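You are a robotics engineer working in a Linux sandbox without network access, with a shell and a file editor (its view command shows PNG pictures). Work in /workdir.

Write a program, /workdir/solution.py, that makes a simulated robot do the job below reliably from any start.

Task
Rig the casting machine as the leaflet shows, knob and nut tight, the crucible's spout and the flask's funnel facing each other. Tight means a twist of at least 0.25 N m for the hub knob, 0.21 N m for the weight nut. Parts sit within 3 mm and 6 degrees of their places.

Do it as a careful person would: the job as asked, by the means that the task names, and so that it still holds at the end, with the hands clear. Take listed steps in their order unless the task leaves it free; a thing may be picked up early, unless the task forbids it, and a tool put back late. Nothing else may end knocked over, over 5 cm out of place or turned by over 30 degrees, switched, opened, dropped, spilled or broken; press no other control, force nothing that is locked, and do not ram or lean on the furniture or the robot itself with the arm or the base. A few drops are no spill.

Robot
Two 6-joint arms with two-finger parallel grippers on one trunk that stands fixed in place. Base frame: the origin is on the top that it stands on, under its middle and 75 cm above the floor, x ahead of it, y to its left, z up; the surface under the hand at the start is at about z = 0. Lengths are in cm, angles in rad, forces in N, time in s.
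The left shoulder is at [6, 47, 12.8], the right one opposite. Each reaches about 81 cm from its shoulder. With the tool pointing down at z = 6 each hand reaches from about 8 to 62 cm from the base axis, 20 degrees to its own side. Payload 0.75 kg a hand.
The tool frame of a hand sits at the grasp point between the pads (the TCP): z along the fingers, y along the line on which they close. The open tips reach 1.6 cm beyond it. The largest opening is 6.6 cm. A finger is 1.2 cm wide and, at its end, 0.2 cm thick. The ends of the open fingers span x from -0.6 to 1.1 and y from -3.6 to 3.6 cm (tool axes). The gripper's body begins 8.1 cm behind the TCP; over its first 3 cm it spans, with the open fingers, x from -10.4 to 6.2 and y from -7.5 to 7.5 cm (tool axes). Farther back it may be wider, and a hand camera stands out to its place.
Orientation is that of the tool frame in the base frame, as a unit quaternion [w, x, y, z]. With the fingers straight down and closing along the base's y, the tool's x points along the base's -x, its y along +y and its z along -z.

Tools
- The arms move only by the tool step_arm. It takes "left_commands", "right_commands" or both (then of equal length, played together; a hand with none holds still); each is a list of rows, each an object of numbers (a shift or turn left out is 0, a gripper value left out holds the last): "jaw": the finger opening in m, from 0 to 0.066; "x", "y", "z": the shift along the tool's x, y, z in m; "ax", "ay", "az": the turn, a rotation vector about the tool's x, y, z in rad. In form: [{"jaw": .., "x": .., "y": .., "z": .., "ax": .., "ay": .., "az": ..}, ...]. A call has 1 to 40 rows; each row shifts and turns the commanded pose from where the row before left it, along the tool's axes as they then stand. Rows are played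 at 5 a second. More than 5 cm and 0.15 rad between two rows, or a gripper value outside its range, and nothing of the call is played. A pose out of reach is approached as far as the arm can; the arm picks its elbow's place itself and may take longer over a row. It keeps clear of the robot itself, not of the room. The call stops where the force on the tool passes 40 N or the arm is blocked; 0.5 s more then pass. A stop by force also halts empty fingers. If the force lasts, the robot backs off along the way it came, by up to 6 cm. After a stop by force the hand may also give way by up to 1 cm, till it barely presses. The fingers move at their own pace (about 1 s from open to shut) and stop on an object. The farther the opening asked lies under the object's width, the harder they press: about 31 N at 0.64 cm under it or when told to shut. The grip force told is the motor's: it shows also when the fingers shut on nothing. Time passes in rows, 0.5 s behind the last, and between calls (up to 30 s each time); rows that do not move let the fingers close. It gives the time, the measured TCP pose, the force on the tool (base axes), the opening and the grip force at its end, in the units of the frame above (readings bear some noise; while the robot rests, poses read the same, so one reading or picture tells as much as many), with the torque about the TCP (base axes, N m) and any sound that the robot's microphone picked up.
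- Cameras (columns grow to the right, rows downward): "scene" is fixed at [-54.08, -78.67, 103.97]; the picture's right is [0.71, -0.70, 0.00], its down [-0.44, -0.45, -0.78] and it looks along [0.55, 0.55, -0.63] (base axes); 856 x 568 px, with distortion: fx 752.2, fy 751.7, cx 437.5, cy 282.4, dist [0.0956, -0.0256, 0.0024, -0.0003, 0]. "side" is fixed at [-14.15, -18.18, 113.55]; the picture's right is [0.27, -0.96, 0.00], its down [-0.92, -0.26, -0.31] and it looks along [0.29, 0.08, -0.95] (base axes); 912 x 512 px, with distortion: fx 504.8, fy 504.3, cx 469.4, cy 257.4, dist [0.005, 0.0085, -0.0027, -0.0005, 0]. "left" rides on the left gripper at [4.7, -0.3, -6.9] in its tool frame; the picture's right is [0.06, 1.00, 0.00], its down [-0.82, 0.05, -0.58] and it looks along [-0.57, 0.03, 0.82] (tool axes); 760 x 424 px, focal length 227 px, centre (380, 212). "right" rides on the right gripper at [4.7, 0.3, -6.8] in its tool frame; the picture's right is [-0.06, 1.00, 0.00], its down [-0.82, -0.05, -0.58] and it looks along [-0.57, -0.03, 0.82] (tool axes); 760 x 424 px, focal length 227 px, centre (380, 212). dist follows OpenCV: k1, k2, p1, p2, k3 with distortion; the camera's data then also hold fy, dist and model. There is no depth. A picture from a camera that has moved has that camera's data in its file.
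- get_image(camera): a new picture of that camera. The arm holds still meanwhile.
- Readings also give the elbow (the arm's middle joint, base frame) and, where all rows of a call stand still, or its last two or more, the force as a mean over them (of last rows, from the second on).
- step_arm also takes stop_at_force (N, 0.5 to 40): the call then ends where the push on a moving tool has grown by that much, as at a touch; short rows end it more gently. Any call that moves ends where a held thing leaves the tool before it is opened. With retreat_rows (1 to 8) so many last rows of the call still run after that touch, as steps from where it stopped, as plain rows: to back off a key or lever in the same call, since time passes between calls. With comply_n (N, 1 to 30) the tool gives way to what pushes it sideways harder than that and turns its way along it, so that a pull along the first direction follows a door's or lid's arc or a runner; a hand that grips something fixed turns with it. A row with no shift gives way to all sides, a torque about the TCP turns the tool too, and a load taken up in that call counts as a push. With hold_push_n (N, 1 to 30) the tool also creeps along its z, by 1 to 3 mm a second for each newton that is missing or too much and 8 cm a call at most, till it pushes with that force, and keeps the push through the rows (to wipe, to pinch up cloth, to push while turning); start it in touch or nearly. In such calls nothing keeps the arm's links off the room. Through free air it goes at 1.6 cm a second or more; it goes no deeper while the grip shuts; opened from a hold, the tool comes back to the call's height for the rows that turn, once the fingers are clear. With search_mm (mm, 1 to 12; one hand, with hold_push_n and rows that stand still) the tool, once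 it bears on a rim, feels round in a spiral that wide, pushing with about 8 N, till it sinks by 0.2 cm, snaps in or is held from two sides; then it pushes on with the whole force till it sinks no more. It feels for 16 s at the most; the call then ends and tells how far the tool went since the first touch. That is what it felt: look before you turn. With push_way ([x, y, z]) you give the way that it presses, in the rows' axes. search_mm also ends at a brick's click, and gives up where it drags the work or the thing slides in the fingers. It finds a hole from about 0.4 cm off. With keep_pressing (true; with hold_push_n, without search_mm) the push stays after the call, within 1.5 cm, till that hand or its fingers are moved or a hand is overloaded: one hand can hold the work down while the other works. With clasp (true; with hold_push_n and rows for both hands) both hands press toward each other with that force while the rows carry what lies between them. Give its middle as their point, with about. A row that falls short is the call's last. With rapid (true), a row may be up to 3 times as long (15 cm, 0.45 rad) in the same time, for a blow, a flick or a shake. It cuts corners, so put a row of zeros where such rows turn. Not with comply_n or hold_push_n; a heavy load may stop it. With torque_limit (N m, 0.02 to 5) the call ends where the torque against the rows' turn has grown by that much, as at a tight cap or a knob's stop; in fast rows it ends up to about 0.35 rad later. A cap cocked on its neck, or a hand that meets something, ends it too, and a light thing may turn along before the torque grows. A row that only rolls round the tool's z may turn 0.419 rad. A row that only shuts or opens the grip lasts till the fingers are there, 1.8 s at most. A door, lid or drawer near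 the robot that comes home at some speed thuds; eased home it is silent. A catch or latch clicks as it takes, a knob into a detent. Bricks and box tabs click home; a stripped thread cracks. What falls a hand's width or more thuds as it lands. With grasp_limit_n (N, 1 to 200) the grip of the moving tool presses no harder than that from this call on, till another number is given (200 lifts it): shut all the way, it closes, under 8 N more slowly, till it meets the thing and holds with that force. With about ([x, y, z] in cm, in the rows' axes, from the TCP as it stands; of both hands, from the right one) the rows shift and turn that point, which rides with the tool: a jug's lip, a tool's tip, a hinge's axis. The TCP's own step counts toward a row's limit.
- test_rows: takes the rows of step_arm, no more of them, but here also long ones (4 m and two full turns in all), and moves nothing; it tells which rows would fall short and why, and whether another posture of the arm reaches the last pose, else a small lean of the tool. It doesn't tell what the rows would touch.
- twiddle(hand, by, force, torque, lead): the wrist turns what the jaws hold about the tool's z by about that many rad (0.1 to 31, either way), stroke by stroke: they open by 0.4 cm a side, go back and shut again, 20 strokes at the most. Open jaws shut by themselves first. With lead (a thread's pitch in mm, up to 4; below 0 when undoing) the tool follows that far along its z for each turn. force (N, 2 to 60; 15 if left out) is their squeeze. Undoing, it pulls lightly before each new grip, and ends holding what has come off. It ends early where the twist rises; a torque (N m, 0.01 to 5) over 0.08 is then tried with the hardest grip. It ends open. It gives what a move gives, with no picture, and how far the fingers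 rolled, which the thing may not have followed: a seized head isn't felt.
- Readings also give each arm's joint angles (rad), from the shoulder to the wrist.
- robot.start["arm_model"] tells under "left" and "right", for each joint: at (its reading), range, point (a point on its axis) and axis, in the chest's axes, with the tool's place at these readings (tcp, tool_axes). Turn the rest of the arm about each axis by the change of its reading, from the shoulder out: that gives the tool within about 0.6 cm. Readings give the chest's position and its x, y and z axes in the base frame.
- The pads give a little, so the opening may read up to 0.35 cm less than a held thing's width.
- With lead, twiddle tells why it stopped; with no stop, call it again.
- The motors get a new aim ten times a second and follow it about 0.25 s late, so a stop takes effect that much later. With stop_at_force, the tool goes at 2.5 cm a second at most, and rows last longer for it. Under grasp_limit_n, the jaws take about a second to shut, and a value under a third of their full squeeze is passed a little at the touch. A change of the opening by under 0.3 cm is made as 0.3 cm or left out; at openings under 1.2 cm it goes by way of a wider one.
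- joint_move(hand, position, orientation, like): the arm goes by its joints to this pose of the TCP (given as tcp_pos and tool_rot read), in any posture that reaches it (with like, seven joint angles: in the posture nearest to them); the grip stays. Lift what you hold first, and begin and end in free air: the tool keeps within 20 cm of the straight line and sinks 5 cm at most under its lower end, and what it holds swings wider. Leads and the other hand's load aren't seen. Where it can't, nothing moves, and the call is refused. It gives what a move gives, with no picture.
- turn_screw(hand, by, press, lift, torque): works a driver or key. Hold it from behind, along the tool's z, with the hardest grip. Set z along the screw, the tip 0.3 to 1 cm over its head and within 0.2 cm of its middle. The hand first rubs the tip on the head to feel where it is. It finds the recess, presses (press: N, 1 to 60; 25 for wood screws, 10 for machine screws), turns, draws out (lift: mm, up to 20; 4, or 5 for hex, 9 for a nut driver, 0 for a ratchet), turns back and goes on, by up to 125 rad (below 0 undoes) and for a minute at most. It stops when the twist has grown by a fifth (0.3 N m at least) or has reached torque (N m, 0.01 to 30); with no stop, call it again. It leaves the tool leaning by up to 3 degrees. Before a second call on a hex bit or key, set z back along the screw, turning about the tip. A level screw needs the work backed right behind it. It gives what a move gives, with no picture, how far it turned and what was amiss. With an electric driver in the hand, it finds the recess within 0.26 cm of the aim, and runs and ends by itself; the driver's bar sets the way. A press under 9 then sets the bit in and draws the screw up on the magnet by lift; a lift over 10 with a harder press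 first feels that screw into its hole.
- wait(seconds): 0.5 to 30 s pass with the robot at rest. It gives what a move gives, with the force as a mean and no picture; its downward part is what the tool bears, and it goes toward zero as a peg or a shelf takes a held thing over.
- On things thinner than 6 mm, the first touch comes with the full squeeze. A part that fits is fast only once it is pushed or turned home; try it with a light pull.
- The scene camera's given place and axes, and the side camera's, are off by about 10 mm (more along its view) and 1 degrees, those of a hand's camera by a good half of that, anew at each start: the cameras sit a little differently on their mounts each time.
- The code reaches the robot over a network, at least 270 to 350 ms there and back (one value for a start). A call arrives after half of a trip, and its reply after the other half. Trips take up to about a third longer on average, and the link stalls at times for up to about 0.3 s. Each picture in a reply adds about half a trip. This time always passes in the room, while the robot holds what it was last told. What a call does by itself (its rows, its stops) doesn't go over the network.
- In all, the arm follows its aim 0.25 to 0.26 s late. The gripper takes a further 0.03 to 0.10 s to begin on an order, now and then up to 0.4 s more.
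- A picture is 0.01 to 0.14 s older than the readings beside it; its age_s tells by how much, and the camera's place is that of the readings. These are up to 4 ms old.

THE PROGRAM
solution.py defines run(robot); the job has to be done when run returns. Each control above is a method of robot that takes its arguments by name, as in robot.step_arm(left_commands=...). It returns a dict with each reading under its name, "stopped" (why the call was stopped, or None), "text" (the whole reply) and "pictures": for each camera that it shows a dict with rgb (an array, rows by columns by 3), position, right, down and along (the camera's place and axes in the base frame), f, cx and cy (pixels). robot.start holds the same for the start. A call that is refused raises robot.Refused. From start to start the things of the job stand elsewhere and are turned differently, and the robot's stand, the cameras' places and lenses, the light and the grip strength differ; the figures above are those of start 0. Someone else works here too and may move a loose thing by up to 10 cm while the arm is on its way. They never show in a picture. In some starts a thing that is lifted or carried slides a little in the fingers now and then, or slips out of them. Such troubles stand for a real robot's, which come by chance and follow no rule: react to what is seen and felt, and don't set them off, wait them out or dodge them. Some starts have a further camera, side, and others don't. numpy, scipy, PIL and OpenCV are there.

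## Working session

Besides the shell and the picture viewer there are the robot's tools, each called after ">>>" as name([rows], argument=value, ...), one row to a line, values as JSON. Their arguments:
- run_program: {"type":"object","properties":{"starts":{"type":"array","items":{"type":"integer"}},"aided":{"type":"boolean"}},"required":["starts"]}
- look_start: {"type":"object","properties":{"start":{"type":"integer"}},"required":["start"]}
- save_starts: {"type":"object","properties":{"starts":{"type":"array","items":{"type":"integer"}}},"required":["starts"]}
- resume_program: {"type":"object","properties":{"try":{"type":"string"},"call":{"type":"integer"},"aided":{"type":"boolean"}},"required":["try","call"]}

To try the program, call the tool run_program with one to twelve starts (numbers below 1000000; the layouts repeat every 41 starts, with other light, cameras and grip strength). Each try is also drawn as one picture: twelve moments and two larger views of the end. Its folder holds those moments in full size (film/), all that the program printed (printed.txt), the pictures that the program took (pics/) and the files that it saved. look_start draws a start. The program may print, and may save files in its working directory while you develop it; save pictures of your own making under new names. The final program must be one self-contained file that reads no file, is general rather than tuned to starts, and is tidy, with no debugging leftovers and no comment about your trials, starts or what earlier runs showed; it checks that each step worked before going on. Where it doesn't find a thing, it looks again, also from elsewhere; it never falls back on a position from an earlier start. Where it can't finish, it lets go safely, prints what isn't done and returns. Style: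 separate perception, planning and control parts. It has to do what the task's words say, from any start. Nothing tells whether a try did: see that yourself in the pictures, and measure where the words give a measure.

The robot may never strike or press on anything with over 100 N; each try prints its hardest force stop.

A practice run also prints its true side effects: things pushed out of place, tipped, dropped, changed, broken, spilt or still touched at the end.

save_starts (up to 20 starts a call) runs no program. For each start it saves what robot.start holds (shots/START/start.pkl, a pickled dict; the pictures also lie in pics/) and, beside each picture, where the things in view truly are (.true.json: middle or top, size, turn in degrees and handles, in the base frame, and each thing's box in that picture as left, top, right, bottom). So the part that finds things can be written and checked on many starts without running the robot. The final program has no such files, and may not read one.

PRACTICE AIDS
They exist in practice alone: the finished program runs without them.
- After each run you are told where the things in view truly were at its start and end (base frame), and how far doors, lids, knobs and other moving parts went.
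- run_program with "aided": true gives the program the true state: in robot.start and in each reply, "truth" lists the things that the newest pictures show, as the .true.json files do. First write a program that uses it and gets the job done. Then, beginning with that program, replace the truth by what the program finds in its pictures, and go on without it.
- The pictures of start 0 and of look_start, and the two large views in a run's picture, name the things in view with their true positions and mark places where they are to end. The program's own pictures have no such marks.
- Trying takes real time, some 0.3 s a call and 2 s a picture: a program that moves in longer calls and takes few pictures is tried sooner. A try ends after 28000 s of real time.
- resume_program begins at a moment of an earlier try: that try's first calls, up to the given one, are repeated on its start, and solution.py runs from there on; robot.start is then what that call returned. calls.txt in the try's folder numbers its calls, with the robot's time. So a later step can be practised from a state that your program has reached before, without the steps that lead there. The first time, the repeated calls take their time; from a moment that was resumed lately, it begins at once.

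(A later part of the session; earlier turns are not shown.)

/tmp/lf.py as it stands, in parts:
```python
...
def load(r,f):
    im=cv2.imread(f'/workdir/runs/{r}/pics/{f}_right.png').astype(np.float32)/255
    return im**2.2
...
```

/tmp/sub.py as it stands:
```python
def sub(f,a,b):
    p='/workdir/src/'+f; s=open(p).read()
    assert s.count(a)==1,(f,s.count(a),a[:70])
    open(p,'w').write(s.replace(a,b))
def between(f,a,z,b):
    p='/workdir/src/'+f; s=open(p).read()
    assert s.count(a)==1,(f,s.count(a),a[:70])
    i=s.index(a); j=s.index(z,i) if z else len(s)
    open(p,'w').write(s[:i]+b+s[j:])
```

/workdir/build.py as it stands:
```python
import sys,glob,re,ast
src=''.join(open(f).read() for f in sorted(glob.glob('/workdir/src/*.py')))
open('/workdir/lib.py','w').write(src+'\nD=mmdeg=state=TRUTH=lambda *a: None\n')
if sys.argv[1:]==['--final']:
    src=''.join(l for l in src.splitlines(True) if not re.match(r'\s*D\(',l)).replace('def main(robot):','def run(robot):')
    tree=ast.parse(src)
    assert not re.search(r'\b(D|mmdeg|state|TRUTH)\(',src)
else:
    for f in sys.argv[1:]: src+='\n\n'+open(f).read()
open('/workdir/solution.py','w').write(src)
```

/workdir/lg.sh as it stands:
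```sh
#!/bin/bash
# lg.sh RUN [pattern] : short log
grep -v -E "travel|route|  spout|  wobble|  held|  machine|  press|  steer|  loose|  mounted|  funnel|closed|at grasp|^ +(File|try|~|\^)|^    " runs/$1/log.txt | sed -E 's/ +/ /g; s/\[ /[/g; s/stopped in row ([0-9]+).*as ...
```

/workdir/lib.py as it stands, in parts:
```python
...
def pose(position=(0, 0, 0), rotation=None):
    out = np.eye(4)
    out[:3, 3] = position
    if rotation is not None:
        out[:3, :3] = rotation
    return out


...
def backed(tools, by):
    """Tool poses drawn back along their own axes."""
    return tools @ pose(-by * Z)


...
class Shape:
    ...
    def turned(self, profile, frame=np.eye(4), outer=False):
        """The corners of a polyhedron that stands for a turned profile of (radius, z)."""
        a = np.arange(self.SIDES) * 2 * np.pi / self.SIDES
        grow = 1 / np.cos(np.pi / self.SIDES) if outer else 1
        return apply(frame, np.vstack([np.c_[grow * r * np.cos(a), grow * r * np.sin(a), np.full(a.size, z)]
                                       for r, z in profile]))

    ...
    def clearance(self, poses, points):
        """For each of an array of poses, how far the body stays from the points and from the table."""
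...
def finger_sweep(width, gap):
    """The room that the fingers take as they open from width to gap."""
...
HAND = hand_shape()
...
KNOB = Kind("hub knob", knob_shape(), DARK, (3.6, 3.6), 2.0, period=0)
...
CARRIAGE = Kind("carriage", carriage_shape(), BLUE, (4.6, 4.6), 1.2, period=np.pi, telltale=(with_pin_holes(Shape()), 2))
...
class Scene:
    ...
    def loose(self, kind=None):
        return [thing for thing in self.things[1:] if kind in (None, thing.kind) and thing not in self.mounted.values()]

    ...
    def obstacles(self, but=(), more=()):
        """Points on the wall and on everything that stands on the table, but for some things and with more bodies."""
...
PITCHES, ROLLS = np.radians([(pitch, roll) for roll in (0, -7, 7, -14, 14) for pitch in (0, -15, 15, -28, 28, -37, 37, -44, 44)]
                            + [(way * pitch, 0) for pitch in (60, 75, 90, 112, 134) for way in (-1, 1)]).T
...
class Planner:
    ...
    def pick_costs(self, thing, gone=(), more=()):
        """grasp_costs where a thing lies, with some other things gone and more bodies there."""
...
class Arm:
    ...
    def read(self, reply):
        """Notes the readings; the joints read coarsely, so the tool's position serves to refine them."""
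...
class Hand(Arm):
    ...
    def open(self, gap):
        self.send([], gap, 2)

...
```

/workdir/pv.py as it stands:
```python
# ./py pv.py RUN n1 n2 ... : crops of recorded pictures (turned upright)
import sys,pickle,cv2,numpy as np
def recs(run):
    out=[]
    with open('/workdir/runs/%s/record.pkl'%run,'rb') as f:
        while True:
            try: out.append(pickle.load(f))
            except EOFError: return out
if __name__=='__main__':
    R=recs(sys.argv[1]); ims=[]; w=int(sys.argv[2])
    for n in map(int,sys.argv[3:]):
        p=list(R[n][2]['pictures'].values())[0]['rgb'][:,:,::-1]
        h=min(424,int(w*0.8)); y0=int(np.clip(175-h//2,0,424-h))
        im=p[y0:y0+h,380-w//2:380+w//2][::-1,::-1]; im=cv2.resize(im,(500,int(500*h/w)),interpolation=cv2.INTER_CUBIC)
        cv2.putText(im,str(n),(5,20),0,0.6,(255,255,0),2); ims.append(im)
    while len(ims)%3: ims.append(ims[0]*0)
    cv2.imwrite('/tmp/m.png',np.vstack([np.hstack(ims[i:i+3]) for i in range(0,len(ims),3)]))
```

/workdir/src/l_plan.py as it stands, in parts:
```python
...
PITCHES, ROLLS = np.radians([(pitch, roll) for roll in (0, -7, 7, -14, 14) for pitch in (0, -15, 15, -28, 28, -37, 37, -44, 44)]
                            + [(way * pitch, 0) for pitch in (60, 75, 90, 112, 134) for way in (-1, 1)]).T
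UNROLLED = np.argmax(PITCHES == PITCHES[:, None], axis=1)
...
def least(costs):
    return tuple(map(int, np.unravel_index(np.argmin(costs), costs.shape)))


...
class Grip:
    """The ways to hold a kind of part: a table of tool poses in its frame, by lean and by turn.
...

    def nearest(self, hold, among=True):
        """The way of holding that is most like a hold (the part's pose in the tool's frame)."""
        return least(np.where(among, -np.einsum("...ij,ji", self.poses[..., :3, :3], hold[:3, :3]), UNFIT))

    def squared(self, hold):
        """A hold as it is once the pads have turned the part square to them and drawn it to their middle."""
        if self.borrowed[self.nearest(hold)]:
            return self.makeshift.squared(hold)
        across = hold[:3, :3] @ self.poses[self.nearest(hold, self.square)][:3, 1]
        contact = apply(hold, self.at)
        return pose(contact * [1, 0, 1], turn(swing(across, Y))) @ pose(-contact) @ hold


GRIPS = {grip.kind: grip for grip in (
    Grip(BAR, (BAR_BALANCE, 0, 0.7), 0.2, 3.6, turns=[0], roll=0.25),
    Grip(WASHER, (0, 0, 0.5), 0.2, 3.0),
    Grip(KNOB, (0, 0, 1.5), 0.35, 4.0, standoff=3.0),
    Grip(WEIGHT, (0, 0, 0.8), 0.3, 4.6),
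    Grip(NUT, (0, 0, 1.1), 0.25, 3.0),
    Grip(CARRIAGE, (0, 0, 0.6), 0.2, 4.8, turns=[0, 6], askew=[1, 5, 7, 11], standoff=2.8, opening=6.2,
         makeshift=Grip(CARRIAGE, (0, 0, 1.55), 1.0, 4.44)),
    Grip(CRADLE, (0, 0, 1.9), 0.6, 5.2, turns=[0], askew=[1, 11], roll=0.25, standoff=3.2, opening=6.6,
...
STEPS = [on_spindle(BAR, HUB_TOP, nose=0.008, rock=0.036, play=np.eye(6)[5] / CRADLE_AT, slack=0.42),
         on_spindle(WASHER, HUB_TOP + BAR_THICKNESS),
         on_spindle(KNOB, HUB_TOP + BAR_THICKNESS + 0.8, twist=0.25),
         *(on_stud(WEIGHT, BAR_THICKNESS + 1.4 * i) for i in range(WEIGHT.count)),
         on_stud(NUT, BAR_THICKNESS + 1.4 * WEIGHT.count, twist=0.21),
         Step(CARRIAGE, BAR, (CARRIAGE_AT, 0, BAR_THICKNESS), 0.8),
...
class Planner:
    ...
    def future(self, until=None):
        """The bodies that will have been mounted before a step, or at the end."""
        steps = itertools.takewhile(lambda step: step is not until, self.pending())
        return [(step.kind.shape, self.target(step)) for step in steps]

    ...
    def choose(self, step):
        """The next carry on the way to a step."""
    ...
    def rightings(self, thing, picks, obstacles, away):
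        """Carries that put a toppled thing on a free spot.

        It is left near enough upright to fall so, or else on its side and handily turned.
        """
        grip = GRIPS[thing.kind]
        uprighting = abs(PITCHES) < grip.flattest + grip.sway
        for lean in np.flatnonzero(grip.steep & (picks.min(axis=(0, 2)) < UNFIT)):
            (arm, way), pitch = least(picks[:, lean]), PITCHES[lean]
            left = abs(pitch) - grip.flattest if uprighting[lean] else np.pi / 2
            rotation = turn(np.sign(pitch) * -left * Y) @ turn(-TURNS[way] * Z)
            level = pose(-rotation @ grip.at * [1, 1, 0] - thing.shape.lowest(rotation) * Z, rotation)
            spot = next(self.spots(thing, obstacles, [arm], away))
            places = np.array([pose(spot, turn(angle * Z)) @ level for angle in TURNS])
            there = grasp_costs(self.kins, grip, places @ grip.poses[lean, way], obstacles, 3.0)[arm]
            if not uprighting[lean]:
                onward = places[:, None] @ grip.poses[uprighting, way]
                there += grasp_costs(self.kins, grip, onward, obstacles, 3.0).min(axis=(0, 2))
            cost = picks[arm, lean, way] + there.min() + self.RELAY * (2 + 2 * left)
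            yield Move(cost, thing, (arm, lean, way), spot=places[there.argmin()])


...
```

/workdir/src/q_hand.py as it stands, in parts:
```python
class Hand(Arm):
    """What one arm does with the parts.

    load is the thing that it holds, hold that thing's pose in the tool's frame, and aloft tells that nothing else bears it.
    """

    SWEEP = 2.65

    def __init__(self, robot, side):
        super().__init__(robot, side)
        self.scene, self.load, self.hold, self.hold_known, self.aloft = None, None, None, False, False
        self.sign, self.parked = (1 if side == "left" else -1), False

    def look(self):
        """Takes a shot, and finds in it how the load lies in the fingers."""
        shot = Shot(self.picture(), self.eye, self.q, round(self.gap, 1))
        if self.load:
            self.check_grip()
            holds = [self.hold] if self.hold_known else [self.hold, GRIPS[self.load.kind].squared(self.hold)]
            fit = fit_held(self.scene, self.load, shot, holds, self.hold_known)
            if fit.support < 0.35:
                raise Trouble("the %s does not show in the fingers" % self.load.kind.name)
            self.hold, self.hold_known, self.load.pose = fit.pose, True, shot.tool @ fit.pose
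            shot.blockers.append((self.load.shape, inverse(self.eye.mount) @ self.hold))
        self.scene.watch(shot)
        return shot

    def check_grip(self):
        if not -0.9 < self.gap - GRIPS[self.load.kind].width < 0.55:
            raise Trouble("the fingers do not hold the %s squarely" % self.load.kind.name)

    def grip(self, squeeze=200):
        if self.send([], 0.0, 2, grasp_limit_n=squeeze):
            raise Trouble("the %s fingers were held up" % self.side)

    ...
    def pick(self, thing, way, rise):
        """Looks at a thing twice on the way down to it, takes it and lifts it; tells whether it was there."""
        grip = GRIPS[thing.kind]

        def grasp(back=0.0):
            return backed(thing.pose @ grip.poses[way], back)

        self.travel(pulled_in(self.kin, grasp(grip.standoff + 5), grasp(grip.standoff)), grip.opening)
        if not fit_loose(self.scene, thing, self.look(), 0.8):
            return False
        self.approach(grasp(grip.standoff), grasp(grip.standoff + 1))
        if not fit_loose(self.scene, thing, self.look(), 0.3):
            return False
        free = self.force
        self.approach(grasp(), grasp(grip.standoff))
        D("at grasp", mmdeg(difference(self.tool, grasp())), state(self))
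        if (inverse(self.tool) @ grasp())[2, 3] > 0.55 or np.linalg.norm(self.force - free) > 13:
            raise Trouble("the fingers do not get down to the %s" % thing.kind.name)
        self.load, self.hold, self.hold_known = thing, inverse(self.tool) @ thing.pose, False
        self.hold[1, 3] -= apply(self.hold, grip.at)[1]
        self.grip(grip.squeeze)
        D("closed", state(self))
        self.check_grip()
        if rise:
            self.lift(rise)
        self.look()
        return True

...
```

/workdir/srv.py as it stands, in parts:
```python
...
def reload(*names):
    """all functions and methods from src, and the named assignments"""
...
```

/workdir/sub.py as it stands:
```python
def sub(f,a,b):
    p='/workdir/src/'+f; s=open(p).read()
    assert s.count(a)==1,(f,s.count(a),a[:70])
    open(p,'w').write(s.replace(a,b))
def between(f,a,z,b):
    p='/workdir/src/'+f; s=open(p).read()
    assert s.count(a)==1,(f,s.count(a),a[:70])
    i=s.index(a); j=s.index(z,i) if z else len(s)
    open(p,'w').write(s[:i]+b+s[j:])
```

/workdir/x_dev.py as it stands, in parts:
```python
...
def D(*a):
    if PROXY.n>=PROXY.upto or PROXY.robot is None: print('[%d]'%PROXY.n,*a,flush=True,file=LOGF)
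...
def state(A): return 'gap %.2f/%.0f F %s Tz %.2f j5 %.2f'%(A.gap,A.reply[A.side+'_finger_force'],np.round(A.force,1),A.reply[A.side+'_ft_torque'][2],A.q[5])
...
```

```bash
cd /workdir && cat > /tmp/e.py <<'E'
from sub import *
f='l_plan.py'
sub(f,'''        if self.borrowed[self.nearest(hold)]:
            return self.makeshift.squared(hold)
''','')
sub(f,'''    def nearest(self, hold, among=True):''','''    def got(self, way, gap):
        """The grip that fingers have which came in a way and shut to a gap: this one or its makeshift."""
        return min((self, self.makeshift), key=lambda grip: abs(grip.width - gap)) if self.borrowed[way] else self

    def nearest(self, hold, among=True):''')
sub(f,'Grip(CARRIAGE, (0, 0, 1.55), 1.0, 4.44)','Grip(CARRIAGE, (0, 0, 1.45), 0.88, 4.44)')
f='q_hand.py'
sub(f,'''    load is the thing that it holds, hold that thing's pose in the tool's frame, and aloft tells that nothing else bears it.
''','''    load is the thing that it holds, held_by the grip on it, hold its pose in the tool's frame, and aloft tells that nothing
    else bears it.
''')
sub(f,'''        self.scene, self.load, self.hold, self.hold_known, self.aloft = None, None, None, False, False
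''','''        self.scene, self.load, self.held_by, self.hold, self.hold_known, self.aloft = None, None, None, None, False, False
''')
sub(f,'GRIPS[self.load.kind].squared(self.hold)','self.held_by.squared(self.hold)')
sub(f,'self.gap - GRIPS[self.load.kind].width <','self.gap - self.held_by.width <')
sub(f,'''        D("closed", state(self))
''','''        self.held_by = grip.got(way, self.gap)
        D("closed", state(self))
''')
E
./py /tmp/e.py && python3 build.py x_dev.py; ./lg.sh 045_start145 | tail -150 | head -5; grep -n "TROUBLE\|=====\|lost\|search" runs/045_start145/log.txt | cut -c1-220
```

```text
[36] turn [12, -8]
[36] turn [11, -2, -2, -4, -3, -4, -4, -10, -9, -10, -7, -10, -13, -9, -11, -12, -15, -14, -10, -11, -11, -12, -5, -3]
[36] turn [18, -8]
[36] turn [30, -2, -2, -3, -3, -3, 0, -7, -8, -7, -10, -12, -13, -9, -12, -13, -16, -14, -11, -18, -11, -8, -5, -2]
[36] turn [18, -8]
26:[36] ===== casting arm : casting arm cost 2.7 (0, 2, 12) 0.0 None [24.28  0.76  1.15] tilt 0.01
96:[97] ===== washer : washer cost 10.2 (0, 8, 2) 3.665191429188092 None [-1.02 22.18 -0.04] tilt 0.00
151:[147] ===== hub knob : hub knob cost 0.0 (0, 0, 16) 2.8797932657906435 None [42.06 33.28  1.13] tilt 0.00
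159:[156] TROUBLE the left arm was held up (stopped in row 7 (left hand): the held thing left the tool; the commanded pose is now the measured one) ['gap 0.00/25 F [-1.6  0.6 -1. ] Tz 0.01 j5 -1.41', 'gap 6.59/0 F [ 0.3 
160:[160] lost hub knob
170:[175] search hub knob [41.5  31.72  6.  ] 1 [(array([44.89, 26.02,  2.09]), '3.13', ('truth', [44.5, 26.2, 1.1], 45.0, 180))]
175:[177] ===== hub knob : hub knob cost 63.6 (0, np.int64(54), 11) None [52.89 37.95  2.  ] [44.89 26.02  2.09] tilt 3.13
178:[180] TROUBLE the left arm was held up (stopped in row 4 (left hand): the force on the tool passed its limit at 46 N (the readings are from after the stop); the commanded pose is now the measured one) ['gap 5.15/0 F 
179:[181] ===== hub knob : hub knob cost 64.9 (0, np.int64(54), 13) None [52.89 37.95  2.  ] [44.89 26.02  2.1 ] tilt 3.10
191:[198] lost hub knob
201:[211] search hub knob [52.69 36.48  6.  ] 1 [(array([53.41, 37.61,  1.82]), '1.59', ('truth', [52.8, 36.8, 1.9], 165.0, 90))]
202:[211] ===== hub knob : hub knob cost 15.5 (0, np.int64(48), 6) None [52.7  37.25  0.54] [53.41 37.61  1.82] tilt 1.59
214:[229] lost hub knob
224:[241] search hub knob [52.61 36.39  6.  ] 1 [(array([52.78, 37.84,  0.  ]), '0.01', ('truth', [52.4, 38.0, 1.1], 168.0, 0))]
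225:[241] ===== hub knob : hub knob cost 0.3 (0, 0, 4) 6.021385919380436 None [52.78 37.84  0.  ] tilt 0.01
229:[245] lost hub knob
239:[258] search hub knob [52.78 37.84  6.  ] 1 [(array([48.45, 31.18, -0.01]), '0.00', ('truth', [48.1, 31.4, 1.1], 168.0, 0))]
240:[258] ===== hub knob : hub knob cost 4.7 (0, 0, 6) 5.497787143782138 None [48.45 31.18 -0.01] tilt 0.00
319:[368] ===== weight : weight cost 0.0 (0, 0, 3) 5.759586531581287 None [21.71 23.12  0.99] tilt 0.00
386:[429] ===== weight : weight cost 0.9 (0, 0, 20) 1.5707963267948966 None [25.85 37.78  0.97] tilt 0.00
478:[512] ===== weight : weight cost 4.1 (0, 1, 19) 5.759586531581287 None [42.91  0.58 -0.03] tilt 0.01
544:[569] ===== weight nut : weight nut cost 1.0 (0, 0, 20) 2.356194490192345 None [25.05 46.62  0.03] tilt 0.00
636:[693] ===== carriage : carriage cost 2.9 (1, 0, 12) 0.0 None [ 13.12 -28.06  -0.16] tilt 0.00
690:[739] ===== cradle : cradle cost 9.0 (1, 20, 12) None [ 42.5 -23.5   0. ] [ 38.68 -11.76  -0.04] tilt 0.00
702:[757] ===== cradle : cradle cost 0.0 (1, 0, 0) 3.141592653589793 None [ 42.65 -23.37   0.01] tilt 0.01
761:[810] ===== flask : flask cost 10.5 (0, 18, 0) None [17.5   1.5   2.49] [45.33  9.86  2.49] tilt 0.01
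777:[830] ===== flask : flask cost 0.8 (1, 0, 12) 0.0 None [17.94  2.01  2.31] tilt 0.01
842:[884] ===== crucible : crucible cost 0.5 (1, 0, 2) 0.0 None [ 36.55 -34.67   0.07] tilt 0.01
904:[937] ===== stop rod : stop rod cost 0.3 (0, 0, 0) 1.0471975511965976 None [39.44 39.25  1.08] tilt 0.00
```

```bash
cd /workdir && sed -n 170,200p runs/045_start145/log.txt | cut -c1-330; sed -n 176,186p runs/045_start145/calls.txt | cut -c1-250; rm -f /tmp/srv_a.*; (./py srv.py 045_start145 179 a > /tmp/srv_a.log 2>&1 &) ; cat srv.py | head -50
```

```text
[175] search hub knob [41.5  31.72  6.  ] 1 [(array([44.89, 26.02,  2.09]), '3.13', ('truth', [44.5, 26.2, 1.1], 45.0, 180))]
[175] route 0.00 31 [33.92  6.13 14.81]
[177]   machine 0.79 [(314, 0.57), (543, 0.46)] [ 0.3  0.7 -0.4  0.2  0.1  0.3] [ 0.  -0.   0.1 -0.   0.  -0.3]
[177]   mounted washer cov 0.95 [('0.51', 95, array([ 0.5, -0.6, -0.8, -0.7, -1. , -0. ])), ('0.49', 91, array([ 0.3, -1.3,  0.5, -1.5, -0.2, -0. ])), ('0.55', 96, array([-0.7, -1.3,  2.9, -0.1,  0.3,  0. ])), ('0.55', 97, array([-0.8, -1.2,  3.9,  0.1,  0.5,  0. ]))]
[177] placed washer [ 0.5 -0.6 -0.8 -0.7 -1.   0. ] ('truth', [32.5, 6.4, 7.9], 8.0, 2)
[177] ===== hub knob : hub knob cost 63.6 (0, np.int64(54), 11) None [52.89 37.95  2.  ] [44.89 26.02  2.09] tilt 3.13
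[177] route 0.00 13 [38.86 24.12  7.31]
[179]   loose hub knob sup 0.75 cov 0.84 n 231 [ 0.  -0.   0.1  1.  -2.8 -0. ]
[180] TROUBLE the left arm was held up (stopped in row 4 (left hand): the force on the tool passed its limit at 46 N (the readings are from after the stop); the commanded pose is now the measured one) ['gap 5.15/0 F [-3.4  0.8  3.6] Tz -0.23 j5 2.06', 'gap 6.59/0 F [ 0.3  0.8 -1.4] Tz -0.05 j5 0.09']
[181] ===== hub knob : hub knob cost 64.9 (0, np.int64(54), 13) None [52.89 37.95  2.  ] [44.89 26.02  2.1 ] tilt 3.10
[181] route 0.00 12 [38.47 27.33  7.01]
[183]   loose hub knob sup 0.73 cov 0.78 n 224 [ 0.2 -0.4  0.4 -1.4  0.1 -0.1]
[185]   loose hub knob sup 0.63 cov 0.74 n 277 [-1.1  0.3  0.4 -0.1 -0.7 -0. ]
[186] at grasp [ 0.1  0.1  0.2 -0.1  0.1 -0. ] gap 5.15/0 F [-2.8  1.3  3. ] Tz 0.06 j5 2.53
[187] closed gap 3.78/32 F [-1.4  1.1  1. ] Tz 0.02 j5 2.53
[189]   held sup 0.50 n 276 [ 0.9  0.1 -0.7 -0.   0.6  0.1] moved 0.54 n 274 [ 1.   0.  -0.7  0.2  6.7 -0.3]
[189] route 0.32 36 [52.79 37.57  4.49]
[191]   held sup 0.55 n 276 [ 0.   0.  -0.2 -0.2 -0.   0.2] moved 0.55 n 275 [ 0.1 -0.  -0.4 -0.2  0.1  0.4]
[193]   press 0.40 behind -0.04 [-0.2 -0.2 -4.4 -0.   0.2 -0.1] gap 3.76/32 F [-1.8 -0.1  0.4] Tz -0.03 j5 0.97
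[194]   press 0.80 behind -0.05 [ 0.4 -0.4 -8.5  0.   0.2 -0.1] gap 3.76/32 F [-1.4  0.2  0.2] Tz 0.00 j5 0.97
[195]   press 1.20 behind 0.30 [ 1.3 -1.1 -9.  -0.3 -0.1  0. ] gap 3.76/32 F [-1.8  0.5  4.3] Tz -0.02 j5 0.96
[198] lost hub knob
[198] route 0.00 10 [52.69 37.48 13.  ]
[200] route 0.00 6 [46.26 41.34 13.  ]
[202] route 0.00 11 [53.69 44.48 13.  ]
[204] route 0.00 11 [53.56 37.12  8.8 ]
[206]   loose hub knob sup 0.71 cov 0.78 n 230 [-0.1  0.   0.6 -1.4  0.4  0.7]
[206] route 0.00 4 [48.11 42.62  8.8 ]
[208]   loose hub knob sup 0.62 cov 0.98 n 179 [ 0.4  0.1 -0.4  0.  -0.   0.4]
[208] route 0.00 39 [56.53 38.25  8.8 ]
[211]   loose hub knob sup 0.65 cov 0.71 n 207 [-0.9 -0.5 -0.5  0.7 -0.2 -0.8]
176 423.1 s step_arm
177 423.5 s get_image
178 429.4 s step_arm
179 429.7 s get_image
180 431.3 s step_arm
181 433.7 s step_arm
182 439.3 s step_arm
183 439.6 s get_image
184 443.0 s step_arm
185 443.3 s get_image
186 446.9 s step_arm
# ./py srv.py RUN N [NAME] & : replays RUN up to call N with the run's own solution, then serves ./ask NAME script.py
import sys,os,ast,io,traceback,contextlib,glob,time
run,N=sys.argv[1],int(sys.argv[2]); name=sys.argv[3] if len(sys.argv)>3 else 'a'
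G={'__name__':'sol'}; exec(compile(open('/workdir/runs/%s/solution.py'%run).read(),'solution.py','exec'),G)
G['PROXY']=P=G['Proxy'](None,'/workdir/runs/'+run,N,record=False); D=G['D']; G['D']=lambda *a:None
try: G['main'](P)
except G['EndOfRecord'] as e:
    tb=e.__traceback__; fr=[]
    while tb: fr.append(tb.tb_frame); tb=tb.tb_next
G['D']=D; G['FR']={f.f_code.co_name:f.f_locals for f in fr}; G['job']=G['FR']['main']['job']; G['scene']=G['job'].scene; G['planner']=G['job'].planner
def reload(*names):
    """all functions and methods from src, and the named assignments"""
    for f in sorted(glob.glob('/workdir/src/*.py')):
        for n in ast.parse(open(f).read()).body:
            run_=lambda node,ns: exec(compile(ast.Module([node],[]),f,'exec'),G,ns)
            if isinstance(n,ast.FunctionDef) and n.name!='main': run_(n,G)
            elif isinstance(n,ast.Assign) and any(isinstance(x,ast.Name) and x.id in names for t in n.targets for x in ast.walk(t)): run_(n,G)
            elif isinstance(n,ast.ClassDef):
                if n.name not in G: run_(n,G); continue
                for m in n.body:
                    if isinstance(m,(ast.FunctionDef,ast.Assign)) and getattr(m,'name','')!='__init__':
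                        ns=dict(vars(G[n.name])); old=dict(ns); run_(m,ns); ns={k:v for k,v in ns.items() if old.get(k) is not v}
                        for k,v in ns.items(): setattr(G[n.name],k,v)
G['reload']=reload; G['time']=time
q='/tmp/srv_'+name; open(q+'.ready','w').close()
while True:
    if os.path.exists(q+'.in'):
        src=open(q+'.in').read(); os.remove(q+'.in'); out=io.StringIO()
        with contextlib.redirect_stdout(out):
            G['LOGF']=out
            try: exec(src,G)
            except BaseException: traceback.print_exc(file=out,limit=-3)
        open(q+'.tmp','w').write(out.getvalue()); os.rename(q+'.tmp',q+'.out')
    time.sleep(0.1)
```

```bash
cd /workdir && for i in $(seq 100); do [ -f /tmp/srv_a.ready ] && break; sleep 2; done; ./ask a <<'E'
print(FR.keys())
h=FR['pick']['self']; th=FR['pick']['thing']; way=FR['pick']['way']; g=GRIPS[KNOB]
picks=planner.pick_costs(th)
print(picks[0][way], picks.min(), np.degrees(PITCHES[way[0]]))
T=th.pose@g.poses[way]
print(T)
obs=scene.obstacles([th])
for nm,sh in (('fing',finger_sweep(g.width,g.opening)),('hand',HAND)):
    for b in (0,3,4,8):
        print(nm,b,sh.clearance(np.array([backed(T,b)]),obs))
print('tool now',h.tool)
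print(np.round(picks[0,53:55],0))
for t in scene.things: print(t.kind.name,t.pose[:3,3])
for k,v in FR['approach'].items():
    if k in('goal','start'): print(k,v)
E
python3 - <<'E'
import pickle
f=open('/workdir/runs/045_start145/record.pkl','rb')
pickle.load(f)
for n in range(1,182):
    name,kw,r=pickle.load(f)
    if n in (178,180,181): print(n,r['text'][:700]); print([{k:round(v,4) for k,v in row.items()} for row in kw['left_commands']][:8])
E
./py pv.py 045_start145 760 179
```

```text
dict_keys(['<module>', 'main', 'work', 'attempt', 'advance', 'carry_out', 'pick', 'approach', 'follow', 'send', 'call'])
43.11291726493323 28.97995795420088 134.0
[[-0.63 -0.3   0.71 44.32]
 [-0.2   0.95  0.23 25.84]
 [-0.75 -0.   -0.66  1.66]
 [ 0.    0.    0.    1.  ]]
fing 0 [-0.09]
fing 3 [0.62]
fing 4 [0.07]
fing 8 [-0.47]
hand 0 [-1.07]
hand 3 [-0.37]
hand 4 [-0.36]
hand 8 [-1.54]
tool now [[-0.66 -0.31  0.68 39.1 ]
 [-0.23  0.95  0.21 24.27]
 [-0.72 -0.02 -0.7   7.74]
 [ 0.    0.    0.    1.  ]]
[[  43.   41. 1001. 1001.   49.   71.   41.   65.   78.  106.  106.  112. 1001. 1001. 1001. 1001. 1002.  127.  130.   77.   58.   71.   72.   55.]
 [1005. 1005. 1006. 1007. 1007.  113.  111.   66.   46.   45.   77.   43.   39.   29. 1007. 1007.   50.   52.   39.   70.   95.  110.  109.  118.]]
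base [32.86  6.3  -0.05]
casting arm [32.9   6.32  6.28]
weight [25.85 37.78  0.97]
weight [42.91  0.58 -0.03]
weight [21.71 23.12  0.99]
carriage [ 13.12 -28.06  -0.16]
stop rod [39.44 39.25  1.08]
weight nut [25.05 46.62  0.03]
crucible [ 36.55 -34.67   0.07]
cradle [ 38.68 -11.76  -0.04]
flask [45.33  9.86  2.49]
washer [32.92  6.23  7.27]
hub knob [44.89 26.02  2.1 ]
goal [[-0.63 -0.3   0.71 42.18]
 [-0.2   0.95  0.23 25.16]
 [-0.75 -0.   -0.66  3.66]
 [ 0.    0.    0.    1.  ]]
start [[-0.63 -0.3   0.71 41.47]
 [-0.2   0.95  0.23 24.94]
 [-0.75 -0.   -0.66  4.32]
 [ 0.    0.    0.    1.  ]]
178 clock: 429.4
left_tcp_pos: [39.09, 23.82, 8.24]
left_tool_rot: [0.402, -0.121, 0.905, 0.062]
left_contact_force: [-1.3, 3.3, 7.7]
left_mean force: [-0.55, 3.03, 6.92]
left_ft_torque: [-0.6, 0.41, -0.3]
left_finger_gap: 5.15
left_finger_force: 0.0
left_joint angles: [0.967, 0.162, 0.0, 2.131, -1.112, 0.906, 1.988]
left_elbow: [12.11, 38.2, 41.4]
right_tcp_pos: [27.38, -44.62, 30.32]
right_tool_rot: [-0.01, -0.003, 1.0, 0.016]
right_contact_force: [0.1, 0.1, 0.3]
right_mean force: [-0.12, -0.01, -0.18]
right_ft_torque: [-0.02, 0.0, -0.02]
right_finger_gap: 6.59
right_finger_force: 0.0
right_joint angles: [0.079, -0.429, 0.0, 1.74, 0.035, 1.852, 0.08]
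right_elbow: [-1.1, -47.59, 42.61]
left joi
[{'x': -0.0041, 'y': 0.0172, 'z': -0.0087, 'ax': -0.0022, 'ay': -0.0821, 'az': -0.0249, 'jaw': 0.052}, {'x': -0.0042, 'y': 0.0161, 'z': 0.0038, 'ax': -0.0205, 'ay': -0.0689, 'az': -0.023}, {'x': -0.0043, 'y': 0.0158, 'z': 0.0043, 'ax': -0.0187, 'ay': -0.0694, 'az': -0.0233}, {'x': -0.0043, 'y': 0.0156, 'z': 0.0049, 'ax': -0.0167, 'ay': -0.0699, 'az': -0.0237}, {'x': -0.0043, 'y': 0.0153, 'z': 0.0054, 'ax': -0.0148, 'ay': -0.0704, 'az': -0.0243}, {'x': -0.0042, 'y': 0.0151, 'z': 0.0059, 'ax': -0.0127, 'ay': -0.0708, 'az': -0.0251}, {'x': -0.0067, 'y': 0.0173, 'z': 0.0078, 'ax': -0.0151, 'ay': -0.0705, 'az': -0.0341}, {'x': -0.004, 'y': 0.0146, 'z': 0.0067, 'ax': -0.0084, 'ay': -0.0714, 'az': -0.0277}]
180 clock: 431.3
left_tcp_pos: [40.03, 23.19, 8.24]
left_tool_rot: [0.423, -0.116, 0.898, 0.044]
left_contact_force: [-3.4, 0.8, 3.6]
left_ft_torque: [-0.37, 0.2, -0.23]
left_finger_gap: 5.15
left_finger_force: 0.1
left_joint angles: [0.962, 0.178, 0.0, 2.135, -1.197, 0.876, 2.063]
left_elbow: [12.39, 37.8, 41.3]
right_tcp_pos: [27.38, -44.63, 30.32]
right_tool_rot: [-0.01, -0.003, 1.0, 0.016]
right_contact_force: [-0.3, -0.2, 0.7]
right_ft_torque: [0.0, -0.01, -0.01]
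right_finger_gap: 6.59
right_finger_force: 0.1
right_joint angles: [0.079, -0.429, 0.0, 1.74, 0.035, 1.852, 0.08]
right_elbow: [-1.1, -47.59, 42.61]
left joints allow a turn about the tool's z of: [5.061, -0.873]
chest position: [0
[{'x': 0.0031, 'y': -0.0005, 'z': 0.0136, 'ax': -0.001, 'ay': -0.0146, 'az': 0.0087}, {'x': 0.0033, 'y': -0.0005, 'z': 0.0136, 'ax': -0.0011, 'ay': -0.0145, 'az': 0.0087}, {'x': -0.0006, 'y': -0.005, 'z': 0.0126, 'ax': 0.007, 'ay': -0.0199, 'az': -0.0012}, {'x': 0.0, 'y': 0.0, 'z': 0.0, 'ax': -0.0, 'ay': 0.0, 'az': 0.0}, {'x': 0.0001, 'y': 0.0, 'z': 0.0035, 'ax': 0.0, 'ay': 0.0, 'az': 0.0002}, {'x': 0.0001, 'y': 0.0, 'z': 0.003, 'ax': 0.0, 'ay': 0.0, 'az': 0.0002}, {'x': 0.0001, 'y': 0.0, 'z': 0.0023, 'ax': 0.0, 'ay': 0.0, 'az': 0.0002}, {'x': 0.0001, 'y': 0.0, 'z': 0.0013, 'ax': 0.0, 'ay': 0.0, 'az': 0.0001}]
181 clock: 433.7
left_tcp_pos: [37.15, 22.64, 11.53]
left_tool_rot: [0.423, -0.119, 0.897, 0.041]
left_contact_force: [4.0, -1.7, -0.9]
left_mean force: [2.33, -1.14, -0.82]
left_ft_torque: [0.02, 0.06, 0.12]
left_finger_gap: 5.18
left_finger_force: 0.9
left_joint angles: [1.044, 0.075, 0.0, 2.138, -1.098, 0.97, 1.991]
left_elbow: [10.11, 39.89, 42.29]
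right_tcp_pos: [27.38, -44.62, 30.32]
right_tool_rot: [-0.01, -0.003, 1.0, 0.016]
right_contact_force: [-0.8, -1.2, 1.0]
right_mean force: [0.02, 0.1, -0.07]
right_ft_torque: [0.03, 0.03, -0.02]
right_finger_gap: 6.59
right_finger_force: 0.0
right_joint angles: [0.079, -0.429, 0.0, 1.74, 0.035, 1.852, 0.08]
right_elbow: [-1.1, -47.59, 42.61]
left 
[{'x': -0.011, 'y': -0.0065, 'z': -0.0186, 'ax': 0.0275, 'ay': -0.0117, 'az': -0.0224}, {'x': 0.0036, 'y': 0.0044, 'z': -0.0086, 'ax': -0.0089, 'ay': 0.0049, 'az': 0.0094}, {'x': -0.0003, 'y': 0.0, 'z': -0.0099, 'ax': -0.0004, 'ay': 0.0001, 'az': -0.0004}, {'x': -0.0003, 'y': 0.0, 'z': -0.0099, 'ax': -0.0004, 'ay': 0.0001, 'az': -0.0002}, {'x': 0.0}, {'x': 0.0}, {'x': 0.0}, {'x': 0.0}]
```

View /tmp/m.png

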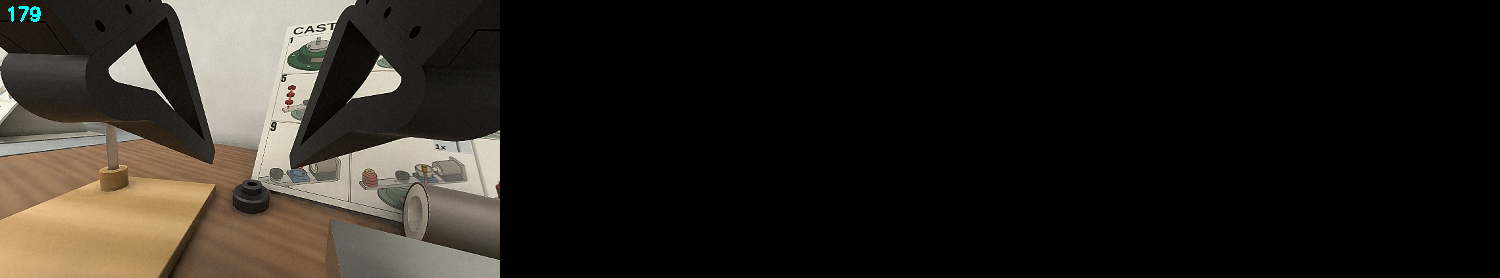

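```bash
cd /workdir && cat > /tmp/e.py <<'E'
from sub import *
f='l_plan.py'
sub(f,'for pitch in (60, 75, 90, 112, 134) for way','for pitch in (60, 75, 90, 112, 134, 180) for way')
sub(f,'''        It is left near enough upright to fall so, or else on its side and handily turned.
''','''        It is left near enough upright to fall so, or else handily turned, on its side or still on its head.
''')
sub(f,'''        uprighting = abs(PITCHES) < grip.flattest + grip.sway
''','''        uprighting = abs(PITCHES) < grip.flattest + grip.sway
        tilts = np.select([uprighting, abs(PITCHES) < 3], [abs(PITCHES) - grip.flattest, np.pi / 2], np.pi)
''')
sub(f,'''            (arm, way), pitch = least(picks[:, lean]), PITCHES[lean]
            left = abs(pitch) - grip.flattest if uprighting[lean] else np.pi / 2
''','''            (arm, way), pitch, left = least(picks[:, lean]), PITCHES[lean], tilts[lean]
''')
sub(f,'grip.poses[uprighting, way]','grip.poses[tilts < left, way]')
E
./py /tmp/e.py && python3 build.py x_dev.py && ./ask a <<'E'
import ast
src=open('/workdir/src/l_plan.py').read()
for n in ast.parse(src).body:
    if isinstance(n,ast.ClassDef) and n.name=='Grip': exec(compile(ast.Module([n],[]),'l','exec'),globals())
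reload('PITCHES','UNROLLED','GRIPS')
for s in STEPS: s.ways = GRIPS[s.kind].square & (PITCHES == 0 if s.twist else ~GRIPS[s.kind].steep)[:, None]
planner.setbacks={}
m=planner.choose(STEPS[2]); print(m.thing.kind.name,m.cost,m.choice,np.degrees(PITCHES[m.way[0]]),m.spot)
E
pkill -f srv.py; grep -n "TROUBLE" runs/045_start152/log.txt runs/045_start150/log.txt| cut -c1-250
```

```text
hub knob 53.24821667689744 (0, np.int64(55), 23) -180.0 [[-0.71 -0.71  0.   52.5 ]
 [-0.71  0.71  0.   36.5 ]
 [-0.    0.   -1.    2.2 ]
 [ 0.    0.    0.    1.  ]]
runs/045_start152/log.txt:316:[344] TROUBLE the left arm was held up (out of reach) ['gap 5.80/0 F [ 0.  -0.1  0.5] Tz 0.03 j5 -0.54', 'gap 6.61/0 F [-0.4  0.3 -1.8] Tz -0.04 j5 -0.00']
runs/045_start150/log.txt:889:[902] TROUBLE the crucible does not show in the fingers ['gap 6.59/0 F [ 0.2  0.1 -1.3] Tz -0.02 j5 -0.02', 'gap 4.64/13 F [ 1.  -0.9  6.2] Tz -0.02 j5 -1.52']
```

```bash
cd /workdir && rm -f /tmp/srv_a.*; (./py srv.py 045_start145 179 a > /tmp/srv_a.log 2>&1 &) ; sed -n 305,325p runs/045_start152/log.txt | cut -c1-200;  sed -n 875,905p runs/045_start150/log.txt | cut -c1-200; for i in $(seq 100); do [ -f /tmp/srv_a.ready ] && break; sleep 2; done; ./ask a <<'E'
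import ast
src=open('/workdir/src/l_plan.py').read()
for n in ast.parse(src).body:
    if isinstance(n,ast.ClassDef) and n.name=='Grip': exec(compile(ast.Module([n],[]),'l','exec'),globals())
reload('PITCHES','UNROLLED','GRIPS')
for s in STEPS: s.ways = GRIPS[s.kind].square & (PITCHES == 0 if s.twist else ~GRIPS[s.kind].steep)[:, None]
planner.setbacks={}
th=scene.loose(KNOB)[0]; g=GRIPS[KNOB]
picks=planner.pick_costs(th); print(np.round(picks[0,53:],0))
T=th.pose@g.poses[55,23]; obs=scene.obstacles([th]); print(T)
for nm,sh in (('fing',finger_sweep(g.width,g.opening)),('hand',HAND)):
    print(nm,[sh.clearance(np.array([backed(T,b)]),obs) for b in (0,3)])
for m in planner.rightings(th,picks,scene.obstacles([th],planner.future()),()): print(m.cost,m.choice,picks[m.choice])
E
```

```text
[334]   press 5.60 behind 0.36 [  0.6  -0.  -52.4  -0.3  -0.5  -0.4] gap 4.51/30 F [-2.9  1.3 10.1] Tz 0.08 j5 -1.29
[335]   held sup 0.67 n 177 [-0.1  0.1 -0.4 -0.2 -1.1  0. ] moved 0.67 n 171 [-0.   0.1 -0.6 -0.  -1.3  0. ]
[335]   machine 0.70 [(122, 0.62), (263, 0.56)] [ 0.2 -0.3 -0.3  0.   0.  -0. ] [-0.  0. -0.  0. -0. -0.]
[335] lowered [ 0.6  0.2 -0.3 -1.4 -0.7 -0.3] gap 4.51/30 F [-2.9  1.3 10.1] Tz 0.08 j5 -1.29
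[339]   machine 0.73 [(277, 0.66), (339, 0.59)] [-0.5 -0.2 -0.2 -0.1  0.1  0. ] [-0.   0.1 -0.   0.1 -0.  -0. ]
[339]   mounted weight cov 0.99 [('0.76', 190, array([ 0.8,  0.3,  0.8, -2.6, -2.4, -0. ])), ('0.75', 191, array([ 0.8,  0.2,  0.7, -2.7, -2.3, -0. ])), ('0.75', 190, array([ 0.8,  0.3,  0.8, -2.7, -2
[339] placed weight [ 0.8  0.3  0.8 -2.6 -2.4  0. ] ('truth', [37.6, 38.0, 8.1], 37.0, 0)
[339] ===== weight : weight cost 3.1 (0, 2, 0) 3.4033920413889427 None [16.49 59.16 -0.2 ] tilt 0.00
[339] route 0.00 18 [19.1  59.07  8.93]
[341]   loose weight sup 0.91 cov 0.97 n 134 [ 1.1 -0.5  1.3 -0.1 -0.   0. ]
[343]   loose weight sup 0.83 cov 0.97 n 170 [ 0.3  0.5  1.1 -0.2 -0.5  0.7]
[344] TROUBLE the left arm was held up (out of reach) ['gap 5.80/0 F [ 0.  -0.1  0.5] Tz 0.03 j5 -0.54', 'gap 6.61/0 F [-0.4  0.3 -1.8] Tz -0.04 j5 -0.00']
[345] ===== weight : weight cost 3.4 (0, 2, 3) 2.6179938779914944 None [16.63 59.16  0.04] tilt 0.01
[345] route 0.00 10 [18.43 61.    9.19]
[347]   loose weight sup 0.92 cov 0.96 n 132 [-0.4 -0.5 -1.7  0.1 -0.   0. ]
[349]   loose weight sup 0.60 cov 0.98 n 170 [ 0.2  0.4  0.5 -0.2 -0.4 -4.4]
[350] at grasp [-0.6  2.1  0.3  0.3 -0.   0.4] gap 5.80/0 F [0.  0.3 0.8] Tz -0.01 j5 -0.11
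[351] closed gap 4.48/30 F [0.3 0.  4.9] Tz 0.01 j5 -0.11
[353]   held sup 0.68 n 170 [ 0.1  0.1 -0.6  0.1 -1.3  0.1] moved 0.70 n 170 [-0.1  0.6 -1.1 -1.6 -2.5 -1.4]
[353] route 0.24 17 [37.74 38.75 17.84]
[355]   held sup 0.68 n 170 [-0.3  0.2 -0.6  0.1 -0.8  0.1] moved 0.71 n 170 [-0.7  0.2 -0.5 -0.1 -2.7 -0. ]
[891]   steer [-0.2  0.  -5.8] gap 4.70/13 F [-0.7 -0.6 -0.7] Tz 0.00 j5 -1.48
[892]   steer [-0.   0.  -5.6] gap 4.70/13 F [-0.1 -0.   0. ] Tz 0.05 j5 -1.48
[893]   steer [-0.1 -0.1 -4.7] gap 4.70/13 F [0.9 0.7 0.1] Tz 0.07 j5 -1.48
[894]   steer [ 0.9  0.7 -2.7] gap 4.70/13 F [-1.9 -1.7 -1. ] Tz -0.02 j5 -1.48
[895]   steer [ 0.9  0.7 -2.7] gap 4.70/13 F [-0.7 -1.1 -0.2] Tz 0.06 j5 -1.48
[896]   steer [-0.4 -0.6 -1.8] gap 4.70/13 F [-0.4 -0.   0.1] Tz 0.00 j5 -1.48
[897]   steer [-0.5 -0.7 -1.7] gap 4.70/13 F [-0.3 -0.3  0.4] Tz 0.00 j5 -1.48
[898]   steer [1.2 0.5 1.1] gap 4.70/12 F [-2.2 -2.  -0.7] Tz -0.01 j5 -1.48
[899]   held sup 0.57 n 366 [ 0.2  0.  -0.1 -0.1  0.2 -0. ] moved 0.58 n 367 [ 0.2  0.  -0.1 -0.1  0.3 -0. ]
[899]   machine 0.81 [(107, 0.8)] [-0.1 -0.3  0.3  0.  -0.   0. ] [ 0.  0.  0.  0.  0. -0.]
[899] entered [-1.  -0.3 -5.3 -1.3  0.9  0.3] gap 4.70/12 F [-2.2 -2.  -0.7] Tz -0.01 j5 -1.48
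[900]   press 0.40 behind -0.03 [ 0.7  2.4 -4.3  0.4 -0.2  0.4] gap 4.70/14 F [ 0.7 -0.8  5.6] Tz -0.04 j5 -1.51
[901]   press 0.80 behind 0.30 [ 0.9  2.8 -5.   0.7 -0.4  0.4] gap 4.64/13 F [ 1.  -0.9  6.2] Tz -0.02 j5 -1.52
[902]   held sup 0.30 n 359 [-0.  -0.2  0.1  0.3 -0.2 -0.2] moved 0.39 n 337 [ 0.8  0.3 -0.7 -1.7  4.4  0.6]
[902] TROUBLE the crucible does not show in the fingers ['gap 6.59/0 F [ 0.2  0.1 -1.3] Tz -0.02 j5 -0.02', 'gap 4.64/13 F [ 1.  -0.9  6.2] Tz -0.02 j5 -1.52']
[906] ===== crucible : crucible cost 0.0 (1, 0, 2) 0.0 None [38.45 -5.05  8.19] tilt 0.02
[906] route 0.00 38 [38.52 -5.51 19.79]
[909]   loose crucible sup 0.83 cov 1.00 n 329 [-0.1 -2.4  1.1 -0.9  0.2 -4.3]
[909]   turn [14, -2, -2, 0, -4, -3, -5, -5, -4, -4, 1, -3, -1, -8, -4, -4, -3, -6, -7, -7, -6, -3, 0, 0]
[911]   loose crucible sup 0.77 cov 1.00 n 392 [-0.6 -0.5 -0.5 -0.2  0.3 -0. ]
[911]   turn [14, -7, -1, -2, -5, -5, -8, 0, -4, -7, -4, -11, -2, -9, -4, -2, -5, -7, -11, -8, -6, -2, -4, -7]
[912] at grasp [ 1.1 -0.5 -0.4  0.1 -0.1  0.1] gap 6.05/0 F [2.4 3.2 0.3] Tz 0.01 j5 1.98
[913] closed gap 4.67/13 F [2.3 3.2 0.6] Tz 0.01 j5 1.98
[915]   held sup 0.71 n 382 [ 0.  -0.3 -0.6  0.5  0.1 -0.3] moved 0.71 n 385 [ 0.  -0.3 -0.6  0.5  0.1 -0.3]
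[915] route 0.00 1 [38.54 -5.79 16.23]
[917]   held sup 0.71 n 384 [ 0.1 -0.  -0.   0.   0.1 -0.1] moved 0.71 n 385 [ 0.1 -0.  -0.   0.   0.1 -0.1]
[917]   machine 0.80 [(155, 0.58), (98, 0.5)] [ 0.5 -0.5 -0.8 -0.1  0.3 -0.1] [ 0.1  0.  -0.   0.  -0.  -0. ]
[919]   held sup 0.72 n 384 [ 0.   0.  -0.  -0.   0.1  0. ] moved 0.72 n 384 [ 0. -0.  0.  0.  0.  0.]
[919]   machine 0.80 [(145, 0.71), (93, 0.6)] [ 0.1 -0.1  0.2 -0.1  0.  -0.1] [ 0.1  0.  -0.   0.  -0.  -0. ]
[919] hover [ 2.8 -0.3 -3.4  0.4 -0.3 -0.2] gap 4.67/13 F [0.7 0.5 0.2] Tz 0.03 j5 1.92
[921]   held sup 0.72 n 384 [-0. -0. -0.  0. -0.  0.] moved 0.71 n 385 [-0.1 -0.   0.   0.  -0.1  0. ]
[[  43.   41. 1001. 1001.   49.   71.   41.   65.   78.  106.  106.  112. 1001. 1001. 1001. 1001. 1002.  127.  130.   77.   58.   71.   72.   55.]
 [1005. 1005. 1006. 1007. 1007.  113.  111.   66.   46.   45.   77.   43.   39.   29. 1007. 1007.   50.   52.   39.   70.   95.  110.  109.  118.]
 [  14.   16. 1000. 1000.   43.   50.   56.   62.   75.   68.   69.   75.   58.   59.   63.   85.   73.   69.   74.   56.   56.   51.   29.   14.]
 [  14.   16. 1000. 1000.   43.   50.   56.   62.   75.   68.   69.   75.   58.   59.   63.   85.   73.   69.   74.   56.   56.   51.   29.   14.]]
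[[ 0.95  0.3   0.04 44.57]
 [ 0.3  -0.95  0.01 25.92]
 [ 0.04  0.   -1.    1.79]
 [ 0.    0.    0.    1.  ]]
fing [array([0.18]), array([0.89])]
hand [array([-0.16]), array([0.67])]
81.4989722553843 (0, np.int64(53), 6) 40.99012938804757
60.48405223859692 (0, np.int64(54), 13) 28.979700800314223
53.24821667689744 (0, np.int64(55), 23) 14.045949539611616
53.24821667689753 (0, np.int64(56), 23) 14.045949539611644
```

```bash
cd /workdir && pkill -f srv.py; python3 build.py x_dev.py
```

```text
(no output)
```

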